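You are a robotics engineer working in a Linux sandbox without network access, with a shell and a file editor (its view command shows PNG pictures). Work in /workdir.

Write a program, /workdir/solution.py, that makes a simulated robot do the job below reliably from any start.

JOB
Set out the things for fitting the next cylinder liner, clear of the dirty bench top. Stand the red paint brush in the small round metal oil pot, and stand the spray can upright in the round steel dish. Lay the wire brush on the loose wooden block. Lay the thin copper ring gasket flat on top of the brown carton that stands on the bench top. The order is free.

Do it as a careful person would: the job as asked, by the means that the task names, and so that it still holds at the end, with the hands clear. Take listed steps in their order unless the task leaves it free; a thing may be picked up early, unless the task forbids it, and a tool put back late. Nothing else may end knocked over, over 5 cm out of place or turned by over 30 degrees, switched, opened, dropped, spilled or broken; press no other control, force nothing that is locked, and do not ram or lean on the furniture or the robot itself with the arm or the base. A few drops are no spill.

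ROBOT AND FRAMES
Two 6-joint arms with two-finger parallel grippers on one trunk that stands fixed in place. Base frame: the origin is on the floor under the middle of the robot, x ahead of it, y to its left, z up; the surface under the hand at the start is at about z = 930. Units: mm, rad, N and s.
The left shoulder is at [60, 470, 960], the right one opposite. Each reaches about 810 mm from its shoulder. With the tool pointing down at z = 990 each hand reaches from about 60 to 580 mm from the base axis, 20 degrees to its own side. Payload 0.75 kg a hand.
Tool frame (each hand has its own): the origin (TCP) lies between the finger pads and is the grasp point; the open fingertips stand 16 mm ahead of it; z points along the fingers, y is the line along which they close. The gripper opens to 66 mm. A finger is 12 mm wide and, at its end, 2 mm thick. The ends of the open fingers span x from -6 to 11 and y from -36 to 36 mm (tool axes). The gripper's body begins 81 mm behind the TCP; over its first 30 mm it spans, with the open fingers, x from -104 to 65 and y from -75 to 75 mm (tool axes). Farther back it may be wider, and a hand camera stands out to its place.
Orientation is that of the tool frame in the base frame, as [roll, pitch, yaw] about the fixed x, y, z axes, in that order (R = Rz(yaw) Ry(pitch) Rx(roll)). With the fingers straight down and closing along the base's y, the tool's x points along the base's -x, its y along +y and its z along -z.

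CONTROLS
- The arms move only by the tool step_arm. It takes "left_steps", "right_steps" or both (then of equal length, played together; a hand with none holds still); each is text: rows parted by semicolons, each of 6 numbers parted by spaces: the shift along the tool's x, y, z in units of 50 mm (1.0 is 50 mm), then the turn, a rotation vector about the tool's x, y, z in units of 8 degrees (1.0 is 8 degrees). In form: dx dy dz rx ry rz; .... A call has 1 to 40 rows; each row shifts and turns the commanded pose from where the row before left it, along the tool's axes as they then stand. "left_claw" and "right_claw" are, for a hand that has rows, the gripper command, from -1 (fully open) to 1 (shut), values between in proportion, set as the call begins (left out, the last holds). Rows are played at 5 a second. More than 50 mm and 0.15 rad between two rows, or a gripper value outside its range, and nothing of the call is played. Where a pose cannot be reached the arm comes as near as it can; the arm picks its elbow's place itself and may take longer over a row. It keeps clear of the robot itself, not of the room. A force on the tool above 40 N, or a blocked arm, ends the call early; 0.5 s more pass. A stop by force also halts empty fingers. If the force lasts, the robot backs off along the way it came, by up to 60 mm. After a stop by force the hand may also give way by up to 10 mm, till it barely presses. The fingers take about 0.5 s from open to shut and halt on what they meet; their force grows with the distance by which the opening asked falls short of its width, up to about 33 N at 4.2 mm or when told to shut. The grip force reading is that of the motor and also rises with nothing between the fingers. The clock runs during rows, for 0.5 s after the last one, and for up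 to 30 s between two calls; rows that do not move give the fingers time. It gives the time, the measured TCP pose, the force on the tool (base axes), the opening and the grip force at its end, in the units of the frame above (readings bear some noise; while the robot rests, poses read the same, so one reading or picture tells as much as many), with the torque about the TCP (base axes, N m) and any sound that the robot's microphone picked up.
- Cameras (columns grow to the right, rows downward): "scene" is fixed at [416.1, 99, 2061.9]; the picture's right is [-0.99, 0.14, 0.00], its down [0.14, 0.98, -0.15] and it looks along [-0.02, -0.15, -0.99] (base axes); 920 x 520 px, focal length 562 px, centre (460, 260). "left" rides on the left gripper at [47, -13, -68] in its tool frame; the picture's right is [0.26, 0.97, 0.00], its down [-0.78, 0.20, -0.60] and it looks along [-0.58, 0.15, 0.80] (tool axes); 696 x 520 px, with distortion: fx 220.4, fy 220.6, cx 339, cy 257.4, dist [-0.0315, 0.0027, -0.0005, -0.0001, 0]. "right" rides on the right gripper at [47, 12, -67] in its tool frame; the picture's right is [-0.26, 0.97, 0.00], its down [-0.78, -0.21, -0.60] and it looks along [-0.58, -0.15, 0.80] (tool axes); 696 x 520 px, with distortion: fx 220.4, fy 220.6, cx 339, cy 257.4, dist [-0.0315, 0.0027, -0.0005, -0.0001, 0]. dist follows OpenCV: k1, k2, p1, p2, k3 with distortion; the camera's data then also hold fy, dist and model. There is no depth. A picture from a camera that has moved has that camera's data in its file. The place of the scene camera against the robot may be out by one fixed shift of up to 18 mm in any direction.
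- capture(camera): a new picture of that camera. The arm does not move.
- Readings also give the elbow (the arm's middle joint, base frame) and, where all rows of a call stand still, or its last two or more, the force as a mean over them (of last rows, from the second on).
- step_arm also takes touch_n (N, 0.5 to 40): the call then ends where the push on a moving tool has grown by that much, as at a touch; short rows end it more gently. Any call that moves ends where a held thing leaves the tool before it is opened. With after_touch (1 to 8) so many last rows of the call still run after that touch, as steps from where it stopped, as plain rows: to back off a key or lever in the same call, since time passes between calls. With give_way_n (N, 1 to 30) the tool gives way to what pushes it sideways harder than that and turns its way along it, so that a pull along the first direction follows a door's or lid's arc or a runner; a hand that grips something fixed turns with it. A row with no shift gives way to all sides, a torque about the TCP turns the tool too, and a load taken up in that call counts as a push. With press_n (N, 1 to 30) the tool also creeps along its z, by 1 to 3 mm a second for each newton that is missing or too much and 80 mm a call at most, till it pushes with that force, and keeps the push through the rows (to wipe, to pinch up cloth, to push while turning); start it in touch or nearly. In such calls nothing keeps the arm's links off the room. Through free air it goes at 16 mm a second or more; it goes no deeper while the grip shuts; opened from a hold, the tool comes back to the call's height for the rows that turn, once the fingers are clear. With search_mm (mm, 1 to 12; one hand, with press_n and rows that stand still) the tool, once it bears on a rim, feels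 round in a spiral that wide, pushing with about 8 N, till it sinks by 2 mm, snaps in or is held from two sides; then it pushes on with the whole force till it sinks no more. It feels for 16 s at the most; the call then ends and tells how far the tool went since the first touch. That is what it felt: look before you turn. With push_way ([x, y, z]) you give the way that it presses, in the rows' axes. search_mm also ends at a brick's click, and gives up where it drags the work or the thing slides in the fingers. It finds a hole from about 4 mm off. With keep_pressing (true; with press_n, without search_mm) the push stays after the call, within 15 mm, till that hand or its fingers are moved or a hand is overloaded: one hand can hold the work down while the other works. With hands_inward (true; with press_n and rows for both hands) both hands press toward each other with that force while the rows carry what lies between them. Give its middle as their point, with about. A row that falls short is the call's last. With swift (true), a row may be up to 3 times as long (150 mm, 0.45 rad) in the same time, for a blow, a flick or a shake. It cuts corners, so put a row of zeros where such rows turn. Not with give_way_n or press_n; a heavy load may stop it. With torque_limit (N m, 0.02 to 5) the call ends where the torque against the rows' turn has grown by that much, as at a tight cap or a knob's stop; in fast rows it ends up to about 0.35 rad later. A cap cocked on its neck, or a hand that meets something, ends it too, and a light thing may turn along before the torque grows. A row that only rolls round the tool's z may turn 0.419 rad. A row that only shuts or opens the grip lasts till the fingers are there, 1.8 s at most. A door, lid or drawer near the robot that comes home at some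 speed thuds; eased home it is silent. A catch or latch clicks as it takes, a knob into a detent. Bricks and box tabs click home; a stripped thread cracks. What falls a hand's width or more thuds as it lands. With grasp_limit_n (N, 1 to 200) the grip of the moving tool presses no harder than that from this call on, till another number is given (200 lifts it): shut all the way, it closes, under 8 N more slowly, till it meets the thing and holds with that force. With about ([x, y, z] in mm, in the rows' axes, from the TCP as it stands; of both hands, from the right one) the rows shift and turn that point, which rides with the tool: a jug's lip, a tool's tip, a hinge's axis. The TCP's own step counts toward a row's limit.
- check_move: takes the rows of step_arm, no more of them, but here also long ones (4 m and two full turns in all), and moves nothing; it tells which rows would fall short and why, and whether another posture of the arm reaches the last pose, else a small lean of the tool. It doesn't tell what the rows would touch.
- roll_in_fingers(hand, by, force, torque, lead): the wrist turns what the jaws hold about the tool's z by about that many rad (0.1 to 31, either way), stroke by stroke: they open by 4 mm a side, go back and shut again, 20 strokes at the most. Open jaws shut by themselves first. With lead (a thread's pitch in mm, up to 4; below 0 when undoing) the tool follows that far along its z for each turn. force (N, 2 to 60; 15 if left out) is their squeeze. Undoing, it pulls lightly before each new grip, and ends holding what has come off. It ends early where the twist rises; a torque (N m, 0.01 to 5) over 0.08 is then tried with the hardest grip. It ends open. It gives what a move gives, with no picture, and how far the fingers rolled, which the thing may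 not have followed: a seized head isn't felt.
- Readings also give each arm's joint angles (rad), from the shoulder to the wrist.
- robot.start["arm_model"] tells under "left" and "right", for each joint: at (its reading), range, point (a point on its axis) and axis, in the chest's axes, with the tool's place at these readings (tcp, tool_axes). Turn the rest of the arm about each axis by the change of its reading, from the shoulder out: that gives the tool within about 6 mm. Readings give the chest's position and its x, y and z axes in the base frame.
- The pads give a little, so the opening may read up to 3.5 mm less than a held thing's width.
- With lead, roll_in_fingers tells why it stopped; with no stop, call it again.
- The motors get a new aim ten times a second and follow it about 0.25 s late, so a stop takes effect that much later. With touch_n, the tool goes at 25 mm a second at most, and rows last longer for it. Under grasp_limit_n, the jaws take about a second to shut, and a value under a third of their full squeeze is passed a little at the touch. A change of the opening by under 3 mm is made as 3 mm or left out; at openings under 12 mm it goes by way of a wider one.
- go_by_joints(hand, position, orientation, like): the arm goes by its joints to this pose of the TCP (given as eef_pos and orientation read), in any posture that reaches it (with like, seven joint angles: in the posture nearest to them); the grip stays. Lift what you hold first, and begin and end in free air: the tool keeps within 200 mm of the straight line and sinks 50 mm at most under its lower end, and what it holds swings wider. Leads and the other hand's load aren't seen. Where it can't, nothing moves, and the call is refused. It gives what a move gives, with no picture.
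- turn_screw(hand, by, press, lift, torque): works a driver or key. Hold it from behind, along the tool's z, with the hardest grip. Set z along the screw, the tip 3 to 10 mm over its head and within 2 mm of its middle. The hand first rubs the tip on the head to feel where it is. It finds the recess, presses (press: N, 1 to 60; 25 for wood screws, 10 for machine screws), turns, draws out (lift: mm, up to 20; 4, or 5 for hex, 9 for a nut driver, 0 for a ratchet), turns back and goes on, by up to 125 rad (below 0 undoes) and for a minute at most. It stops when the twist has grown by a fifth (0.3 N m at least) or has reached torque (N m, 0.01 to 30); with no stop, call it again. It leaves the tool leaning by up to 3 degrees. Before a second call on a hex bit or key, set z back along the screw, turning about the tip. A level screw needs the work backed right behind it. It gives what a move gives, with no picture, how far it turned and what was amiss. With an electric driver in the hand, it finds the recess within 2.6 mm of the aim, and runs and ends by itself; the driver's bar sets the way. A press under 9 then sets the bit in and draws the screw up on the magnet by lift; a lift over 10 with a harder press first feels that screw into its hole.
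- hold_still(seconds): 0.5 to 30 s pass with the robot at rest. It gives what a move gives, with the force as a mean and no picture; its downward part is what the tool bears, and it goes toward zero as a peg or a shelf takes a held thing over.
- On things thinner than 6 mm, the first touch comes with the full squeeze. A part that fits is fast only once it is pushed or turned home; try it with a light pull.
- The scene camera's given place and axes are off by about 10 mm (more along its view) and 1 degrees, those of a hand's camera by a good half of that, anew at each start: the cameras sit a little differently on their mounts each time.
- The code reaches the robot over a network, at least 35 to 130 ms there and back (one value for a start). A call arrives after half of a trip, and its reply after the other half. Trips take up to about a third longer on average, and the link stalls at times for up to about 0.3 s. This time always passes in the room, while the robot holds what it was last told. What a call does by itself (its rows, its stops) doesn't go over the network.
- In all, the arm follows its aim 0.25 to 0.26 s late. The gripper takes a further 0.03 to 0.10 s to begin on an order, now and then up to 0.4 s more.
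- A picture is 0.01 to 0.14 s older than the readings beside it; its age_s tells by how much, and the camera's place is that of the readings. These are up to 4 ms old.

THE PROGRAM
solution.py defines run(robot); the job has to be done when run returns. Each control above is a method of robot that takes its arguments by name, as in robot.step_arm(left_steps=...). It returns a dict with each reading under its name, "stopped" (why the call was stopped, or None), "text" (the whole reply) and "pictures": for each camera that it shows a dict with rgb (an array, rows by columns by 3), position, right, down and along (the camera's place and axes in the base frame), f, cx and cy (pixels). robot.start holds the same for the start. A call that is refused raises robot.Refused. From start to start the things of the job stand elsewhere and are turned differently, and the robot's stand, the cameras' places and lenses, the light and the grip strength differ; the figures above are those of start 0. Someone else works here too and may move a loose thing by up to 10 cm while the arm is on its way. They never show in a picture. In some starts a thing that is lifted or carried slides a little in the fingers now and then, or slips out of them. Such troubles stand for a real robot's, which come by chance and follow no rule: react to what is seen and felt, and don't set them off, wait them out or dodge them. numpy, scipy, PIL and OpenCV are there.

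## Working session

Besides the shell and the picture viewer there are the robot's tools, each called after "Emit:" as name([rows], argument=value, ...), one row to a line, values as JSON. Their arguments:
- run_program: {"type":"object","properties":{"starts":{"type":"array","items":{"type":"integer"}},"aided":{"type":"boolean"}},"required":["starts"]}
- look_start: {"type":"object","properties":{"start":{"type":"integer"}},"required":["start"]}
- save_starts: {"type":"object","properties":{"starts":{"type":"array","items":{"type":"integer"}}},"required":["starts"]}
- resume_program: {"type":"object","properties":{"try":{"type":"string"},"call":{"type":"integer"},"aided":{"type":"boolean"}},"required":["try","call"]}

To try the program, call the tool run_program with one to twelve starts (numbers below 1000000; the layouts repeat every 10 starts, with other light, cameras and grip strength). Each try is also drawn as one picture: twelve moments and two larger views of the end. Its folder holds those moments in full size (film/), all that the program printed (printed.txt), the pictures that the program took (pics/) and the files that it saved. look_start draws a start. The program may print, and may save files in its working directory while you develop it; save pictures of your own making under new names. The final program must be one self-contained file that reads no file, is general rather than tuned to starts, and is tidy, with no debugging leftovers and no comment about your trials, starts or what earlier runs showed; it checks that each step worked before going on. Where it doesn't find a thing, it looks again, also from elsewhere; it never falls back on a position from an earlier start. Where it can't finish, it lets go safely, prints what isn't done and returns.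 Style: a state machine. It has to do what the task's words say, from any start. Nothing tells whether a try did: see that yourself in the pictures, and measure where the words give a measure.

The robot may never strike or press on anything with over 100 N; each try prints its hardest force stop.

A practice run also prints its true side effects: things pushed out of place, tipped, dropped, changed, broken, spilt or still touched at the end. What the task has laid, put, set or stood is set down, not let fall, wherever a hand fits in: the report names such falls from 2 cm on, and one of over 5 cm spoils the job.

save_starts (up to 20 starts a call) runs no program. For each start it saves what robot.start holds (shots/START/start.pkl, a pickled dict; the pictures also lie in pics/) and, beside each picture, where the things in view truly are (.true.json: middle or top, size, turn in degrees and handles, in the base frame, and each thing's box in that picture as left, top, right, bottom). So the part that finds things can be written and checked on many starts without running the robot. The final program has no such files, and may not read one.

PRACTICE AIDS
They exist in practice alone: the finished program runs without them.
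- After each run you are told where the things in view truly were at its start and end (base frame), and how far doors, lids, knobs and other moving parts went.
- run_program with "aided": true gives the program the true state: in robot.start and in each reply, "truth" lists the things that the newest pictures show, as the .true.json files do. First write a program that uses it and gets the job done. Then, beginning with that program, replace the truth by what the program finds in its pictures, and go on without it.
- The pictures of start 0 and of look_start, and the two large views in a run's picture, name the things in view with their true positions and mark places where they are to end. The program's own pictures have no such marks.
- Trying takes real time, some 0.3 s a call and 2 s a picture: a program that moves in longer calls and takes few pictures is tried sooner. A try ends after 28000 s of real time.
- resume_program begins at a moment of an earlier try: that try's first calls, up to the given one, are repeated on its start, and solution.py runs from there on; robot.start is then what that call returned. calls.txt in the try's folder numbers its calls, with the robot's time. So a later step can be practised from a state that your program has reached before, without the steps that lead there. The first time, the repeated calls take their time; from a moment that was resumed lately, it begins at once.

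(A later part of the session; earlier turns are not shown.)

```bash
cd /workdir && sed -n 1000,1420p solution.py
```

```text
        for each in self.arms:
            fingers = apply(each.pose, finger_points(each.opening))
            for finger in np.split(fingers, 2):
                robot.hide(finger)
            if each is not arm:
                robot.hide_balls(*each.balls(each.joints))
        bench = on_plane(self.TOP.points[self.TOP.points[..., 0] > 330][None], BENCH)
        pixels = view.project(bench)
        bare = robot.with_things(self.world.poses).shows(bench, pixels)
        if bare.sum() > 300 or not self.tints[arm]:
            self.tints[arm].append(np.median(np.log(sample(view.rgb, pixels)[bare] + 12.0), 0))
        return Picture(view, np.median(self.tints[arm], 0).astype(np.float32), robot)

    def single_out(self, thing, pictures):
        """Let the other things hide what lies behind them."""
        others = {other: pose for other, pose in self.world.poses.items() if other is not thing}
        for picture in pictures:
            picture.cover = picture.robot.with_things(others)
            picture.cover.discount(on_plane([(self.world.edge, y) for y in range(-800, 800, 10)], BENCH))

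    @staticmethod
    def merit(thing, pictures, poses, scale=1.0, doubt=1.0):
        """How well each pose explains the pictures; what is hidden counts for nothing.

        A pose that was expected, rather than picked from many, calls for less doubt."""
        total = 0.0
        for picture in pictures:
            found, in_sight = picture.edge_score(LOOKS[thing], poses, scale)
            total += found - doubt * LOOKS[thing].doubt * in_sight + 0.2 * picture.colour_score(LOOKS[thing], poses)
        return total

    def refine(self, thing, pictures, pose, frame, spread, stiffness=0.002):
        """The pose that a search from coarse to fine finds near a pose, by moves of a frame.

        With no spread in height, the thing keeps resting on the same level."""
        def moved(trials):
            poses = frame @ from_vector(trials * spread) @ inverse(frame) @ pose
            if not spread[2]:
                poses[:, 2, 3] += thing.lowest(pose) - thing.lowest(poses)
            return poses

        mean, covariance, weights = np.zeros(6), np.eye(6), np.linspace(1, 0.2, 14)
        for scale in np.geomspace(6, 0.7, 2 + 2 * np.count_nonzero(spread)):
            trials = np.r_[[mean], self.random.multivariate_normal(mean, covariance, 120)]
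            merits = self.merit(thing, pictures, moved(trials), scale, 0.3) - stiffness * (trials ** 2).sum(1)
            best = trials[np.argsort(-merits)[:len(weights)]]
            previous, mean = mean, np.average(best, 0, weights)
            gaps = best - 0.4 * previous - 0.6 * mean
            covariance = 0.8 * (gaps.T * weights) @ gaps / weights.sum() + 0.1 * covariance
        return moved(mean[None])[0]

    def strewn(self, thing, pictures, attitude, places):
        """The poses over these places whose colours fit best, of a thing that rests in some attitude."""
        look, upright = LOOKS[thing], attitude[2, 2] > 0.999
        support = functools.partial(self.world.support, thing if upright else None)
        outline = apply(attitude, thing.hull)
        anchor = apply(attitude, look.spots[0, :3])[0] * (look.period > 0)
        resting = shift(-anchor[0], -anchor[1], -thing.lowest(attitude)) @ attitude
        if look.period:
            heights = support(places) + anchor[2] + resting[2, 3]
            places = places[np.max([picture.near(np.c_[places, heights], int(look.spots[0, 3]))
                                    for picture in pictures], 0)]
        span = look.period if upright else 2 * np.pi
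        poses, scores = [], []
        for angle in np.linspace(0, span, int(span * np.abs(outline[:, :2]).max() / 12) + 1, endpoint=False):
            batch = np.tile(turn_z(angle) @ resting, (len(places), 1, 1))
            batch[:, :2, 3] += places
            batch[:, 2, 3] += support(batch[:, :2, 3])
            score = sum(picture.colour_score(look, batch) for picture in pictures)
            best = np.argsort(-score)[:200 if span else 2500]
            poses.append(batch[best])
            scores.append(score[best])
        poses = np.concatenate(poses)[np.argsort(-np.concatenate(scores))[:2500]]
        return poses[self.world.has_room(thing, poses)]

    def refined(self, thing, pictures, poses, spread, count):
        """A few unlike poses of those that fit best, each refined."""
        results = []
        if len(poses):
            poses = poses[np.argsort(-self.merit(thing, pictures, poses, 6))]
        while len(poses) and len(results) < count:
            results.append(self.refine(thing, pictures, poses[0], shift(*apply(poses[0], thing.hull).mean(0)), spread))
            marks = apply(poses, LOOKS[thing].edges[::12, :3])
            poses = poses[np.linalg.norm(marks - marks[0], axis=-1).max(1) > 25]
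        return results

    def potted(self):
        """The poses in which the paint brush can stand in the pot."""
        return np.array([in_pot(self.world, side, 31 - 56 * np.tan(lean), lean) @ turn_x(face) @ BRUSH_FOOT
                         for side in np.radians(range(0, 360, 12)) for lean in np.radians([4, 15, 28, 40, 50])
                         for face in np.radians([0, 45, 90, 135])])

    def find(self, thing, pictures, reach):
        """Note where a thing is, within some reach of where it was; tells whether it is seen or at least not gone."""
        self.single_out(thing, pictures)
        look, last = LOOKS[thing], self.world.poses.get(thing)
        places = self.TOP.points.reshape(-1, 2)
        places = places[(places[:, 0] > self.world.edge) & (np.linalg.norm(places, axis=1) < self.RANGE)]
        flat = self.FLAT * [1, 1, 1, 1, 1, look.period and 100 / np.abs(thing.hull[:, :2]).max()]
        free, ranked = self.FREE + [0, 0, look.hang, 0, 0, 0], []

        def expect(pose, least, bonus):
            if self.merit(thing, pictures, pose[None], 1.5, 0.5)[0] > least:
                ranked.append((max(self.merit(thing, pictures, pose[None])[0], self.SEEN) + bonus, pose))

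        def consider(poses, spread, count, trust=1.0, handicap=0.0):
            for pose in self.refined(thing, pictures, poses, spread, count):
                merit = trust * self.merit(thing, pictures, pose[None])[0] - handicap
                if merit > self.SEEN and pose[0, 3] > self.world.edge:
                    ranked.append((merit, pose))

        if last is not None:
            places = places[np.linalg.norm(places - last[:2, 3], axis=1) < reach]
            spread, bonus = (flat, 0.06) if last[2, 2] > 0.99999 else (free / 2, 0.0)
            expect(self.refined(thing, pictures, last[None], spread, 1)[0], self.SEEN, bonus)
            if thing not in self.missing:
                expect(last, self.GONE, bonus + 0.015)
        disturbed = last is not None and all(rank < self.SURE for rank, _ in ranked)
        strewn = self.strewn(thing, pictures, np.eye(4), places)
        raised = strewn[:, 2, 3] > BENCH + 1
        consider(strewn[~raised], flat, 3)
        consider(strewn[raised], flat, 2, handicap=0.06 if last is None or last[2, 3] < BENCH + 10 else 0.0)
        if thing is PAINT_BRUSH and POT in self.world.poses:
            consider(self.potted(), free / 2, 2)
        if disturbed:
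            for roll, pitch in np.radians(look.mishaps):
                consider(self.strewn(thing, pictures, turn_y(pitch) @ turn_x(roll), places), free, 1, 0.65, 0.04)
        if ranked:
            self.world.poses[thing] = max(ranked, key=lambda option: option[0])[1]
        return bool(ranked)

    def seek(self, arm):
        """Look for what is missing from the scene and from a hand."""
        pictures = [self.picture(), self.picture(arm)]
        self.missing = [thing for thing in self.missing if not self.find(thing, pictures, np.inf)]

    def watch(self, thing, arm):
        """Look at a thing from the scene and from a hand till it lies still; gives how far it has moved.

        That is infinite if the thing is gone."""
        first = self.world.poses[thing]
        for _ in range(6):
            before = self.world.poses[thing]
            if not self.find(thing, [self.picture(), self.picture(arm)], self.PUSH):
                return np.inf
            if thing.moved(before, self.world.poses[thing]) < 5:
                break
            arm.rest(4)
        return thing.moved(first, self.world.poses[thing])

    def in_hand(self, thing, arm, grip, spread):
        """The pose of a held thing in the tool frame, or None if it is not there."""
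        pictures = [self.picture(), self.picture(arm)]
        self.single_out(thing, pictures)
        poses = np.array([arm.pose @ grip] + [
            self.refine(thing, pictures, arm.pose @ grip, arm.pose, wide * np.array(spread), 0.004 * wide ** 2)
            for wide in (1, 2)])
        merits = self.merit(thing, pictures, poses, 1.5, 0.3) + [0.05, 0, 0]
        return inverse(arm.pose) @ poses[merits.argmax()] if merits.max() > 0.05 else None

    def survey(self):
        """Look over the whole bench with the scene camera."""
        picture = self.picture()
        self.calibration.draw_chart(picture.view)
        self.world.edge = self.front_edge(picture)
        self.missing = [thing for thing in THINGS if not self.find(thing, [picture], self.FALL)]
        self.world.clutter = self.clutter(picture)

    def front_edge(self, picture):
        """Coming from the back, the first long straight step from the bench's light into the dark."""
        grid = Grid((140, -420), (440, 420), 1.5)
        pixels = grid.pixels(picture.view, BENCH)
        steps = np.gradient(cv2.blur(sample(picture.light, pixels), (3, 15)), axis=1)
        hidden = ~picture.robot.shows(on_plane(grid.points, BENCH), pixels)
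        steps[hidden] = 0
        strength = np.ma.median(np.ma.array(cv2.dilate(steps, np.ones((1, 5), np.uint8)), mask=hidden), 0).filled(0)
        last = np.flatnonzero(strength > 0.5 * strength.max())[-1]
        near = np.s_[max(last - 8, 0):last + 1]
        return np.average(grid.points[0, near, 0], weights=np.maximum(steps[:, near].mean(0), 1e-6) ** 2)

    def clutter(self, picture):
        """The view, and how many pixels each of its pixels is from any outline that no known thing explains."""
        smooth = cv2.medianBlur(picture.light, 3)
        slope = np.hypot(cv2.Scharr(smooth, -1, 1, 0), cv2.Scharr(smooth, -1, 0, 1)) / 32
        known = picture.robot.with_things({})
        for thing, pose in self.world.poses.items():
            known.hide(apply(pose, thing.hull))
        front = self.world.edge
        known.hide(on_plane([(x, y) for x in (front, front - 500) for y in (-1200, 1200)], BENCH))
        unknown = cv2.dilate(known.heights, np.ones((11, 11), np.uint8)) == 0
        outlines = (((slope > 0.12) | (smooth < -1.3)) & unknown).astype(np.uint8)
        _, labels, statistics, _ = cv2.connectedComponentsWithStats(outlines)
        large = outlines * (statistics[labels, cv2.CC_STAT_AREA] > 30)
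        return picture.view, cv2.distanceTransform(1 - large, cv2.DIST_L2, 3)


# --------------------------------------------------------------------------
# Errands: the ways to grip each thing and to set it down
# --------------------------------------------------------------------------

PAD = shift(3, 0, 2)
BOTH_WAYS = (0.0, np.pi)


def grip_at(point, heading, tilt, roll=0.0):
    """The tool pose that has the middle of its pads at a point."""
    return tool_pose(point, heading, tilt, roll) @ inverse(PAD)


def kept_above(height, tool):
    """The tool pose, raised where its fingers would reach below a height."""
    return shift(z=max(height - apply(tool, finger_points(0))[:, 2].min(), 0)) @ tool


def likest(options, tool):
    """Of pairs of cost and tool pose, the pose that is nearest to another."""
    return min((pose for _, pose in options), key=lambda pose: apart(pose, tool), default=tool)


@dataclass
class Plan:
    """One of an errand's grasps or goals, and the path that leads to the place before it."""

    cost: float = np.inf
    arm: Arm = None
    tool: np.ndarray = None
    path: np.ndarray = None
    outcome: np.ndarray = None      # the pose in which the thing is left


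class Errand:
    """Grip a thing, carry it and set it down. Grasps and goals are tool poses, each with a cost."""

    thing = target = None
    tries, needed = 6, True         # how often it is begun, and whether the job is undone without it
    opening = parting = Arm.OPEN    # of the fingers on their way in, and on their way out
    widths = None                   # the openings at which the fingers hold the thing
    hold = axis = None              # the point that they centre, and the thing's axis that they set straight
    play = None                     # how a lifted thing may shift and turn in them
    firm = 4.0                      # the shift below which it is taken not to have slid at all
    standoff = 70.0                 # how far behind the grasp the hand stops to look
    rises = (0,)                    # of the load above its goal
    halts = (10,)                   # the heights above it at which the hand is set right on its way down
    level = True                    # whether the load goes straight to its goal
    landing = (-2,)                 # and those that it then creeps through, to a little beyond the goal
    weight = 0.0                    # of the load, in N
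    brushes = ()                    # what the load may touch on its way

    def __init__(self, world):
        self.world = world
        self.roll = turn_x(np.pi / 2 * np.round(np.arctan2(*self.pose[2, 1:3]) / (np.pi / 2)))

    @property
    def pose(self):
        return self.world.poses[self.thing]

    def grasps(self):
        raise NotImplementedError

    def goals(self, tool, grip):
        raise NotImplementedError

    def poised(self, goal, grip, height):
        """The tool pose at some height on the way down to a goal."""
        return shift(z=height) @ goal

    def holds(self, arm):
        return not self.widths or self.widths[0] <= arm.opening <= self.widths[1]

    def seated(self, grip):
        """The thing's pose in the tool frame once the fingers have shut on it."""
        if self.hold is None:
            return grip
        hold, axis = apply(grip, self.hold)[0], grip[:3, self.axis]
        straightened = from_vector(np.r_[hold * [1, 0, 1], np.cross(axis, unit(axis * [1, 0, 1]))])
        return straightened @ shift(*-hold) @ grip

    def way_in(self, arm, tool):
        return arm.line(arm.solve(tool @ shift(z=-self.standoff)), tool)

    def plan_grasp(self, arms):
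        """The cheapest grasp from which the thing can also be set down."""
        options = []
        for arm, (cost, tool) in itertools.product(arms, self.grasps()):
            if arm.slack(arm.solve(tool)) > 0:
                near = (self.thing, BENCH) + self.brushes
                options.append((cost + self.world.strain(arm, self.way_in(arm, tool), self.opening, near), arm, tool))
        best = Plan()
        for cost, arm, tool in sorted(options, key=lambda option: option[0]):
            if cost >= best.cost:
                break
            way = self.way_in(arm, tool)
            carry = self.plan_carry(arm, way[-1], inverse(tool) @ self.pose, limit=best.cost - cost)
            if carry.arm:
                extra, path = self.world.reach(arm, way[0], self.opening)
                if cost + carry.cost + extra < best.cost:
                    best = Plan(cost + carry.cost + extra, arm, tool, path, carry.outcome)
        return best

    def plan_carry(self, arm, joints, grip, goals=None, limit=np.inf):
        """The cheapest goal for the thing as it lies in the fingers."""
        world, tool, load = self.world, arm.forward(joints), (self.thing, grip)
        near, width = (self.thing, self.target, BENCH), np.mean(self.widths or self.opening)
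        options = [(cost + world.strain(arm, self.way_in(arm, goal), self.parting, near), goal)
                   for cost, goal in goals or self.goals(tool, grip) if arm.slack(arm.solve(goal)) > 0]
        best, inward = Plan(limit), unit((arm.shoulder - tool[:3, 3]) * [1, 1, 0])
        for cost, goal in sorted(options, key=lambda option: option[0]):
            climb = self.thing.lowest(goal @ grip) - self.thing.lowest(tool @ grip)
            for slope, rise in itertools.product((0, 0.8), self.rises):
                total = cost + 3 * slope + (rise - self.rises[0]) / 10
                if total >= best.cost:
                    continue
                lifted = shift(*max(climb + rise, 0) * (UP + slope * inward)) @ tool
                poised = self.poised(goal, grip, rise)
                lift, lower = arm.line(joints, lifted), arm.line(arm.solve(poised), goal)
                total += world.strain(arm, lift, width, near + self.brushes, load if slope else None)
                total += world.strain(arm, lower, width, near, load)
                if total >= best.cost:
                    continue
                if self.level:
                    stops = between(lifted @ grip, poised @ grip, np.linspace(0.2, 1, 5)) @ inverse(grip)
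                    way = arm.line(lift[-1], *stops)
                    total += world.strain(arm, way, width, self.brushes, load)
                else:
                    extra, way = world.route(arm, lift[-1], lower[0], width, load)
                    total += extra
                total += 0.5 * np.abs(lower[0] - joints).max()
                if total < best.cost:
                    best = Plan(total, arm, goal, np.r_[lift, way], goal @ grip)
        return best if best.arm else Plan()


class StandCan(Errand):
    """The can is too wide for the fingers, so they take its collar from the side, below the button."""

    thing, target, widths, standoff, rises, weight = CAN, DISH, (28.0, 46.0), 80.0, (50, 65, 80), 3.0
    hold, axis, play, halts = (0, 0, 184.0), 2, (5, 1, 5, 0.02, 0.03, 0.02), (44, 10)
    tilts = (0.7, 0.9, 1.1, 1.3)

    def grasps(self):
        return [(3 * abs(tilt - 1.1) + (roll > 0), self.pose @ grip_at(self.hold, heading, tilt, roll))
                for heading in np.radians(range(0, 360, 15)) for tilt in self.tilts for roll in BOTH_WAYS]

    def goals(self, tool, grip):
        floor = shift(*self.world.poses[DISH][:3, 3] + FLOORS[DISH] * UP)
        return [(0.0, floor @ turn_z(angle) @ inverse(grip)) for angle in np.radians(range(0, 360, 15))]


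class RightCan(StandCan):
    """A can that has fallen over is raised by its collar about its base."""

    target, tries, rises, halts, weight, brushes = None, 3, (6,), (6,), 1.5, (BENCH, DISH)
    tilts = (1.1, 1.3, 1.55, 1.8, 2.0)

    def goals(self, tool, grip):
        x, y = (tool @ grip)[:2, 3]
        return [(np.hypot(*aside) / 20, shift(x + aside[0], y + aside[1], BENCH) @ turn_z(angle) @ inverse(grip))
                for aside in np.r_[[(0, 0)], circle(60, 6)] for angle in np.radians(range(0, 360, 30))]


class StandPaintBrush(Errand):
    """The brush is turned bristles down and pressed, nearly upright, against the pot's wall."""

    thing, target, widths, level, rises, opening, parting = PAINT_BRUSH, POT, (8.0, 28.0), False, (78,), 44.0, 40.0
    hold, axis, play, halts, landing = (-35.0, 0, 6.5), 0, (5, 1, 2, 0.01, 0.03, 0.02), (73, 14), (8, -2)
    asides, tilts = (0,), range(-45, 46, 15)
    FOOT, LEAN = 27.0, np.radians(2.5)

    def grasps(self):
        handle, floor = self.pose @ shift(*self.hold), self.thing.lowest(self.pose)
        return [(3 * abs(tilt - 0.3) + abs(aside) / 10,
                 kept_above(floor + 0.5, handle @ turn_x(face) @ grip_at((aside, 0, 0), 0, tilt, roll)))
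                for aside in self.asides for tilt in np.radians(self.tilts) for roll in BOTH_WAYS for face in BOTH_WAYS]

    def goals(self, tool, grip):
        return [(0.0, in_pot(self.world, side, self.FOOT, self.LEAN) @ turn_x(face) @ BRUSH_FOOT @ inverse(grip))
                for side in np.radians(range(0, 360, 15)) for face in BOTH_WAYS]

    def poised(self, goal, grip, height):
        outward = unit(-(goal @ grip)[:2, 0])
        return shift(*outward * np.interp(height, (8, 14, 78), (5, -6, -16)), height) @ goal


class LayWireBrush(Errand):
    """The brush is held across its head, where it balances, and laid along the block as it lay."""

    thing, target, weight, rises, leans = WIRE_BRUSH, BLOCK, 1.3, (25, 45, 60, 90), (0,)
    hold, axis, play, firm, landing = (30.0, 0, 20.0), 0, (4, 1, 4, 0.02, 0.04, 0.02), 2.0, (-6,)

    def __init__(self, world):
        super().__init__(world)
        width = np.ptp(apply(self.roll, self.thing.hull)[:, 1])
        self.widths, self.opening, self.parting = (width - 12, width + 6), width + 20, width + 10

    def grasps(self):
        (x, y, _), (_, _, back) = apply(self.pose, [self.hold, (self.hold[0], 0, 33)])
        head, floor = shift(x, y, back - 2) @ turn_z(bearing(self.pose[:, 0])), self.thing.lowest(self.pose)
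        return [(2 * abs(tilt) + 30 * abs(lean),
                 kept_above(floor + 2, head @ turn_x(lean) @ grip_at((0, 0, 0), 0, tilt, roll)))
                for lean in self.leans for tilt in np.radians(range(-60, 61, 15)) for roll in BOTH_WAYS]

    def goals(self, tool, grip):
        lying = shift(-15, -apply(self.roll, self.hold)[0, 1], BLOCK.height - self.thing.lowest(self.roll)) @ self.roll
        return [(abs(aside) / 3, self.world.poses[BLOCK] @ turn_z(way) @ shift(y=aside) @ lying @ inverse(grip))
                for way in BOTH_WAYS for aside in (0, -4, 4, -8, 8)]


class Shifting(Errand):
    """Where no grasp leads to its goal, a thing is first moved toward the shoulder that is nearest to that goal."""

    tries, level, rises, halts, landing = 3, True, (10, 45), (8,), (-2,)
    HANDY = 400.0

    def __init__(self, world):
        super().__init__(world)
        shoulder = min(world.shoulders, key=lambda place: np.linalg.norm(place - world.poses[self.target][:3, 3]))
        lying = shift(*self.pose[:2, 3], BENCH - self.thing.lowest(self.roll)) @ turn_z(bearing(self.pose[:, 0]))
        self.places = []
        for step, angle in itertools.product(np.r_[circle(70, 8), circle(130, 12), circle(190, 12)], (0, -0.7, 0.7)):
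            place = shift(*step) @ lying @ turn_z(angle) @ self.roll
            outline = apply(place, self.thing.hull)
```

```bash
cd /workdir && sed -n 1420,1820p solution.py
```

```text
            outline = apply(place, self.thing.hull)
            room = min(world.distance(outline, (self.thing, BENCH)).min(), outline[:, 0].min() - world.edge + 15)
            if room > 25:
                cost = abs(np.linalg.norm(place[:3, 3] - shoulder) - self.HANDY) / 15 + 8 * ramp(room, 90, 25)
                self.places.append((cost + abs(angle), place))

    def goals(self, tool, grip):
        return [(cost, place @ inverse(grip)) for cost, place in self.places]

    def poised(self, goal, grip, height):
        return shift(z=height) @ goal


class ShiftPaintBrush(Shifting, StandPaintBrush):
    asides, tilts = (0, -28), range(-60, 61, 15)


class ShiftWireBrush(Shifting, LayWireBrush):
    leans = (0, -0.3, 0.3)


class DrawRingOut(Errand):
    """The ring is too thin to lift off the bench, so it is first slid part way over the edge."""

    thing, widths, opening, parting, rises, landing = RING, (4.0, 14.0), 30.0, 30.0, (4,), (0,)
    halts, brushes = (), (BENCH, CARTON, BLOCK)
    BAND, OVERHANG = 91.0, 42.0

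    def grasps(self):
        options = []
        for side in np.radians(range(0, 360, 20)):
            x, y, z = apply(self.pose, [self.BAND * np.cos(side), self.BAND * np.sin(side), 0])[0]
            outward = bearing([x, y] - self.pose[:2, 3])
            if z < self.thing.lowest(self.pose) + 5 and x > self.world.edge + 2:
                options += [(4 * abs(wrap(outward - np.pi)) + 3 * abs(tilt),
                             kept_above(BENCH - 2, grip_at((x, y, BENCH), outward + np.pi / 2, tilt, roll)))
                            for tilt in np.radians(range(-40, 41, 20)) for roll in BOTH_WAYS]
        return options

    def goals(self, tool, grip):
        x, y, _ = (tool @ grip)[:3, 3]
        return [(abs(aside) / 10, shift(self.world.edge + 96 - self.OVERHANG - x, aside) @ tool)
                for aside in (0, -30, 30, -70, 70)]


class FlattenRing(DrawRingOut):
    """A ring that leans on something is hooked at its low side and drawn off it."""

    tries, widths, rises = 3, None, (0,)

    def __init__(self, world):
        super().__init__(world)
        downhill = unit(self.pose[:2, 2] * np.sign(self.pose[2, 2]))
        self.ends = [self.pose[:2, 3] + way * downhill for way in (120, 90, 65, 40)]

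    def goals(self, tool, grip):
        return [(cost, shift(*end - (tool @ grip)[:2, 3]) @ tool)
                for cost, end in enumerate(self.ends) if end[0] > self.world.edge + 70]


class LayRing(Errand):
    """The overhanging band is pinched by its faces; the fingers stay beside the carton as they lay it."""

    thing, target, widths, opening, parting = RING, CARTON, (-1.0, 5.0), 36.0, 52.0
    standoff, rises, landing, play, firm = 45.0, (30, 45), (0,), (3, 1, 3, 0.05, 0.06, 0.02), 0.0
    HOLD, PITCH = 97.5, np.radians(4)

    def grasps(self):
        middle = shift(*self.pose[:2, 3], BENCH + 1)
        return [(3 * abs(heading), middle @ turn_z(heading) @ grip_at((-self.HOLD, 0, 0), 0, np.pi / 2, roll))
                for heading in np.radians(range(-30, 31, 10)) for roll in (np.pi / 2, -np.pi / 2)]

    def seated(self, grip):
        return shift(y=-grip[1, 3]) @ grip

    def goals(self, tool, grip):
        roll = np.pi / 2 * np.sign(tool[2, 1])
        return [(6 * abs(askew), self.world.poses[CARTON] @ turn_z(side + askew)
                 @ grip_at((-95 / np.cos(askew) - 19, 0, CARTON.height + 12), 0, np.pi / 2 - self.PITCH, roll))
                for side in np.radians(range(0, 360, 90)) for askew in np.radians(range(-30, 31, 10))]


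class CentreRing(Errand):
    """From beside the carton, the fingertips push the ring's overhanging rim in till it is nearly flush."""

    thing, target, tries, needed, opening, parting = RING, CARTON, 3, False, 20.0, 20.0
    standoff, halts, landing, brushes = 45.0, (), (0,), (CARTON,)
    GAP = 3.0

    def __init__(self, world):
        super().__init__(world)
        sides = world.poses[CARTON] @ turn_z(np.radians([0, 90, 180, 270]))
        self.side = min(sides, key=lambda side: (inverse(side) @ self.pose)[0, 3])

    def reach(self, tool):
        """How far inward the fingertips stand, in the frame of the side."""
        return apply(inverse(self.side) @ tool, finger_points(self.opening)[[0, 4]])[:, 0].max()

    def grasps(self):
        x, y, _ = (inverse(self.side) @ self.pose)[:3, 3]
        tips = self.side @ shift(0, y, CARTON.height - 7)
        tools = [(2 * abs(tilt - 0.15) + 2 * abs(lean),
                  tips @ turn_x(lean) @ tool_pose((0, 0, 0), 0, tilt, roll) @ shift(z=-16))
                 for tilt in (-0.3, -0.1, 0.15, 0.4) for lean in (0, -0.25, 0.25) for roll in BOTH_WAYS]
        return [(cost, shift(*(x - 106 - self.reach(tool)) * self.side[:3, 0]) @ tool) for cost, tool in tools]

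    def goals(self, tool, grip):
        return [(0.0, shift(*(-95 - self.GAP - self.reach(tool)) * self.side[:3, 0]) @ tool)]


def next_for_can(world, pose, dish):
    if pose[2, 2] < 0.9:
        return RightCan
    return StandCan if np.linalg.norm((pose - dish)[:2, 3]) > 40 else None


def next_for_wire_brush(world, pose, block):
    aside = apply(inverse(block) @ pose, LayWireBrush.hold)[0]
    return LayWireBrush if WIRE_BRUSH.lowest(pose) < BENCH + 25 or abs(aside[0]) > 95 or abs(aside[1]) > 20 else None


def next_for_ring(world, pose, carton):
    if RING.lowest(pose) > BENCH + 55:
        return CentreRing if np.abs((inverse(carton) @ pose)[:2, 3]).max() > 9 else None
    if pose[2, 2] < 0.97:
        return FlattenRing
    return LayRing if world.edge + 96 - pose[0, 3] > 30 else DrawRingOut


def next_for_paint_brush(world, pose, pot):
    foot = (pose @ inverse(BRUSH_FOOT) - pot)[:3, 3]
    return StandPaintBrush if np.hypot(*foot[:2]) > 44 or foot[2] > 40 or pose[2, 0] > -0.4 else None


MAKESHIFTS = {StandPaintBrush: ShiftPaintBrush, LayWireBrush: ShiftWireBrush}
JOB = [(CAN, DISH, next_for_can), (WIRE_BRUSH, BLOCK, next_for_wire_brush),
       (RING, CARTON, next_for_ring), (PAINT_BRUSH, POT, next_for_paint_brush)]


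# --------------------------------------------------------------------------
# The state machine
# --------------------------------------------------------------------------

class State(enum.Enum):
    (SURVEY, CALIBRATE, SEARCH, CHOOSE, APPROACH, GRASP, CARRY, SET_DOWN, RELEASE,
     RECOVER, PUT_BACK, FINISH, END) = range(13)


class Machine:
    """Each state is the method of its name, which gives the next state. A setback leads to RECOVER."""

    FAST, STEADY, SLOW, CREEP = 36.0, 18.0, 9.0, 3.0    # mm a row
    PATIENCE = 20                                       # setbacks after which no more is begun
    DETOUR = 10.0                                       # the cost of setting a thing down and gripping it anew
    # Reach from the shoulder, height over the bench, and the hand's heading, tilt and roll in degrees.
    STANCES = [(340, 250, 0, 0, 0), (370, 165, 0, 0, 80), (390, 155, 0, 0, -80),
               (440, 160, 35, 45, 0), (450, 165, -35, 45, 0), (420, 155, 0, 0, 0)]
    LOOKOUT = (420, 270, 0, 45, 0)

    def __init__(self, robot):
        self.robot = robot
        self.arms = [Arm(robot, "left"), Arm(robot, "right")]
        self.world, self.calibration = World(self.arms), Calibration(robot, self.arms)
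        self.sight = Sight(robot, self.arms, self.calibration, self.world)
        self.tries = collections.Counter()
        self.errand = self.plan = self.arm = None
        self.source = self.grip = None      # the load's pose before it was taken, and in the tool frame

    def run(self, state=State.SURVEY):
        while state is not State.END:
            try:
                state = getattr(self, state.name.lower())()
            except (Setback, self.robot.Refused) as setback:
                print(f"Setback in {state.name}: {setback}")
                self.tries[State.RECOVER] += 1
                state = State.RECOVER if self.tries[State.RECOVER] < self.PATIENCE + 10 else State.FINISH

    # ---- moves and checks that the states share

    def move(self, pace, *poses):
        path = self.arm.line(self.arm.goal, *poses)
        if self.arm.slack(path) < -0.05:
            raise Setback(f"the {self.arm.side} hand cannot get there")
        self.arm.follow(path, pace)

    def park(self, arm):
        """Bring an empty hand out of the scene camera's way."""
        parked = arm.drawn_in(1.15 * arm.outward)
        if np.abs(arm.goal - parked).max() > 0.05:
            path = self.world.reach(arm, parked, arm.opening)[1] if self.world.clutter else None
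            if path is None:
                path = arm.swing(arm.goal, arm.goal + 2 * arm.LEAN_BACK, arm.drawn_in(arm.goal[0]), parked)
            arm.trims[:] = 0
            arm.follow(path, self.FAST, opening=max(arm.opening, 30))
        if not arm.synchronised:
            arm.synchronise()

    def visit(self, arm, stance, swings):
        """Take up a stance at the freest of some inward swings, if any is free."""
        reach, height, *angles = stance
        pose = tool_pose((reach, 0, BENCH + height - arm.shoulder[2]), *np.radians(angles))
        ends = [arm.solve(shift(*arm.shoulder) @ turn_z(-swing * arm.outward) @ pose) for swing in swings]
        _, path = min((self.world.reach(arm, end, arm.OPEN, margin=35) for end in ends),
                      key=lambda way: round(way[0], 0))
        if path is not None:
            arm.follow(path, self.FAST, opening=arm.OPEN)
            arm.rest()
        return path is not None

    def uncalibrated(self):
        return [arm for arm in self.arms if self.calibration.count(arm) < 4]

    def errands(self):
        """The next errand for each thing that is not yet in its place."""
        poses = self.world.poses
        kinds = [next_for(self.world, poses[thing], poses[target]) for thing, target, next_for in JOB
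                 if thing not in self.sight.missing and target not in self.sight.missing]
        return [kind(self.world) for kind in kinds if kind]

    def planned(self, errand):
        if self.tries[type(errand)] >= errand.tries or self.tries[State.RECOVER] >= self.PATIENCE:
            return Plan()
        return errand.plan_grasp([arm for arm in self.arms if self.calibration.count(arm) > 1])

    def holding(self):
        """Whether the load is still in the fingers; notes how it lies there now."""
        errand, arm = self.errand, self.arm
        grip = self.grip if errand.holds(arm) else None
        if grip is not None and errand.play:
            grip = self.sight.in_hand(errand.thing, arm, grip, errand.play)
        if grip is not None and np.linalg.norm((grip @ inverse(self.grip))[:3, 3]) < errand.firm:
            grip = self.grip
        self.grip, self.world.poses[errand.thing] = grip, self.source if grip is None else arm.pose @ grip
        return grip is not None

    def check_hold(self):
        if not self.holding():
            raise Setback(f"the {self.errand.thing.name} has slipped out")

    def withdraw(self):
        """Draw the hand back along its fingers, as far as the arm has room."""
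        errand, arm = self.errand, self.arm
        for distance in errand.standoff * np.array([1, 0.6, 0.3]):
            path = arm.line(arm.goal, arm.forward(arm.goal) @ shift(z=-distance))
            centres, radii = arm.balls(path)
            rooms = (self.world.distance(centres) - radii).min(1)
            if arm.slack(path) > -0.05 and rooms.min() > min(rooms[0], 0) - 3:
                return arm.follow(path, self.SLOW)

    # ---- the states

    def survey(self):
        self.errand = None
        for arm in self.arms:
            self.park(arm)
        self.sight.survey()
        if any(self.tries[arm] < 3 for arm in self.uncalibrated()):
            return State.CALIBRATE
        return State.SEARCH if self.sight.missing and self.tries[State.SEARCH] < 4 else State.CHOOSE

    def calibrate(self):
        arm = min(self.uncalibrated(), key=self.tries.__getitem__)
        swings = np.roll([0.5, 0.7, 0.3, 0.9, 1.1, 0.1, -0.1], -2 * self.tries[arm])
        self.tries[arm] += 1
        for stance in self.STANCES:
            if self.visit(arm, stance, swings):
                self.calibration.add(arm, self.sight.capture(arm))
        return State.SURVEY

    def search(self):
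        """Look for what is missing with the hands' cameras, from several sides."""
        self.tries[State.SEARCH] += 1
        for arm in self.arms:
            for swing in (0.0, 0.5, 1.0):
                if self.sight.missing and self.visit(arm, self.LOOKOUT, [swing]):
                    self.sight.seek(arm)
            self.park(arm)
        return State.CHOOSE

    def choose(self):
        for errand in self.errands():
            self.errand, self.plan = errand, self.planned(errand)
            if type(errand) in MAKESHIFTS and self.plan.cost > self.DETOUR and self.tries[type(errand)] < errand.tries:
                makeshift = MAKESHIFTS[type(errand)](self.world)
                first = self.planned(makeshift)
                if first.arm:
                    then = self.planned(type(errand)(self.world.supposing(errand.thing, first.outcome)))
                    if first.cost + self.DETOUR + then.cost <= self.plan.cost:
                        self.errand, self.plan = makeshift, first
            if self.plan.arm:
                self.tries[type(self.errand)] += 1
                self.arm = self.plan.arm
                return State.APPROACH
        return State.FINISH

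    def approach(self):
        errand, arm = self.errand, self.arm
        arm.trims[:] = 0
        arm.follow(self.plan.path, self.FAST, opening=errand.opening)
        return State.GRASP if self.sight.watch(errand.thing, arm) < 12 else State.SURVEY

    def grasp(self):
        errand, arm = self.errand, self.arm
        tool = likest(errand.grasps(), self.plan.tool)
        self.move(self.SLOW, tool @ shift(z=-22))
        arm.settle()
        if self.sight.watch(errand.thing, arm) > 7:
            self.withdraw()
            return State.SURVEY
        self.move(2 * self.CREEP, likest(errand.grasps(), tool))
        arm.settle(tries=2)
        if errand.widths:
            arm.rest(3, opening=0)
            if not errand.holds(arm):
                raise Setback(f"the fingers missed the {errand.thing.name}")
        self.source, self.grip = errand.pose, errand.seated(inverse(arm.pose) @ errand.pose)
        self.tries[State.CARRY] = 0
        return State.CARRY

    def carry(self):
        errand, arm = self.errand, self.arm
        self.tries[State.CARRY] += 1
        if self.tries[State.CARRY] > 4:
            return State.PUT_BACK
        if errand.target and self.sight.watch(errand.target, arm) == np.inf:
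            return State.PUT_BACK
        self.plan, planned = errand.plan_carry(arm, arm.goal, self.grip), self.grip
        if not self.plan.arm:
            return State.PUT_BACK
        arm.burden = errand.weight
        arm.follow(self.plan.path, self.SLOW if errand.level else self.STEADY)
        self.check_hold()
        moved = self.sight.watch(errand.target, arm) if errand.target and errand.widths else 0
        return State.SET_DOWN if max(moved, apart(planned, self.grip, 100)) < 15 else State.CARRY

    def set_down(self):
        errand, arm = self.errand, self.arm
        goal = likest(errand.goals(arm.pose, self.grip), self.plan.tool)
        for height in errand.halts:
            self.move(self.SLOW, errand.poised(goal, self.grip, height))
            arm.settle(2.0, tries=3)
        if errand.halts:
            self.check_hold()
            goal = likest(errand.goals(arm.pose, self.grip), goal)
        try:
            self.move(self.CREEP, *(errand.poised(goal, self.grip, height) for height in errand.landing))
        except Setback:
            if apart(arm.pose, goal, 0) > 8:
                raise
        self.world.let_go(errand.thing, goal @ self.grip)
        return State.RELEASE

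    def release(self):
        self.grip, self.arm.burden = None, 0.0
        self.arm.rest(3, opening=self.errand.parting)
        self.withdraw()
        return State.SURVEY

    def recover(self):
        """Go on with a load that is still held; otherwise get the hand clear and look at everything anew."""
        if self.grip is not None and self.errand.widths and self.holding():
            return State.CARRY
        if self.errand:
            errand, self.grip, self.arm.burden = self.errand, None, 0.0
            with contextlib.suppress(Setback):
                self.arm.rest(3, opening=errand.opening)
                self.withdraw()
        return State.SURVEY

    def put_back(self):
        """Set the load down where it was taken from, or else on what lies under it."""
        errand, arm = self.errand, self.arm
        plan = errand.plan_carry(arm, arm.goal, self.grip, [(0.0, self.source @ inverse(self.grip))])
        goal = arm.forward(arm.goal)
        goal = shift(z=errand.thing.lowest(self.source) - errand.thing.lowest(goal @ self.grip)) @ goal
        if plan.arm and self.tries[State.CARRY] < 7:
            arm.follow(plan.path, self.SLOW)
            goal = plan.tool
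        with contextlib.suppress(Setback):
            self.move(self.CREEP, goal)
        self.world.let_go(errand.thing, arm.pose @ self.grip)
        return State.RELEASE

    def finish(self):
        undone = {errand.thing for errand in self.errands() if errand.needed}
        for thing, target, _ in JOB:
            if thing in self.sight.missing or target in self.sight.missing:
                print(f"Not done: the {thing.name} or the {target.name} was not found.")
            elif thing in undone:
                print(f"Not done: the {thing.name} is not in its place at the {target.name}.")
        return State.END


def run(robot):
    Machine(robot).run()
```

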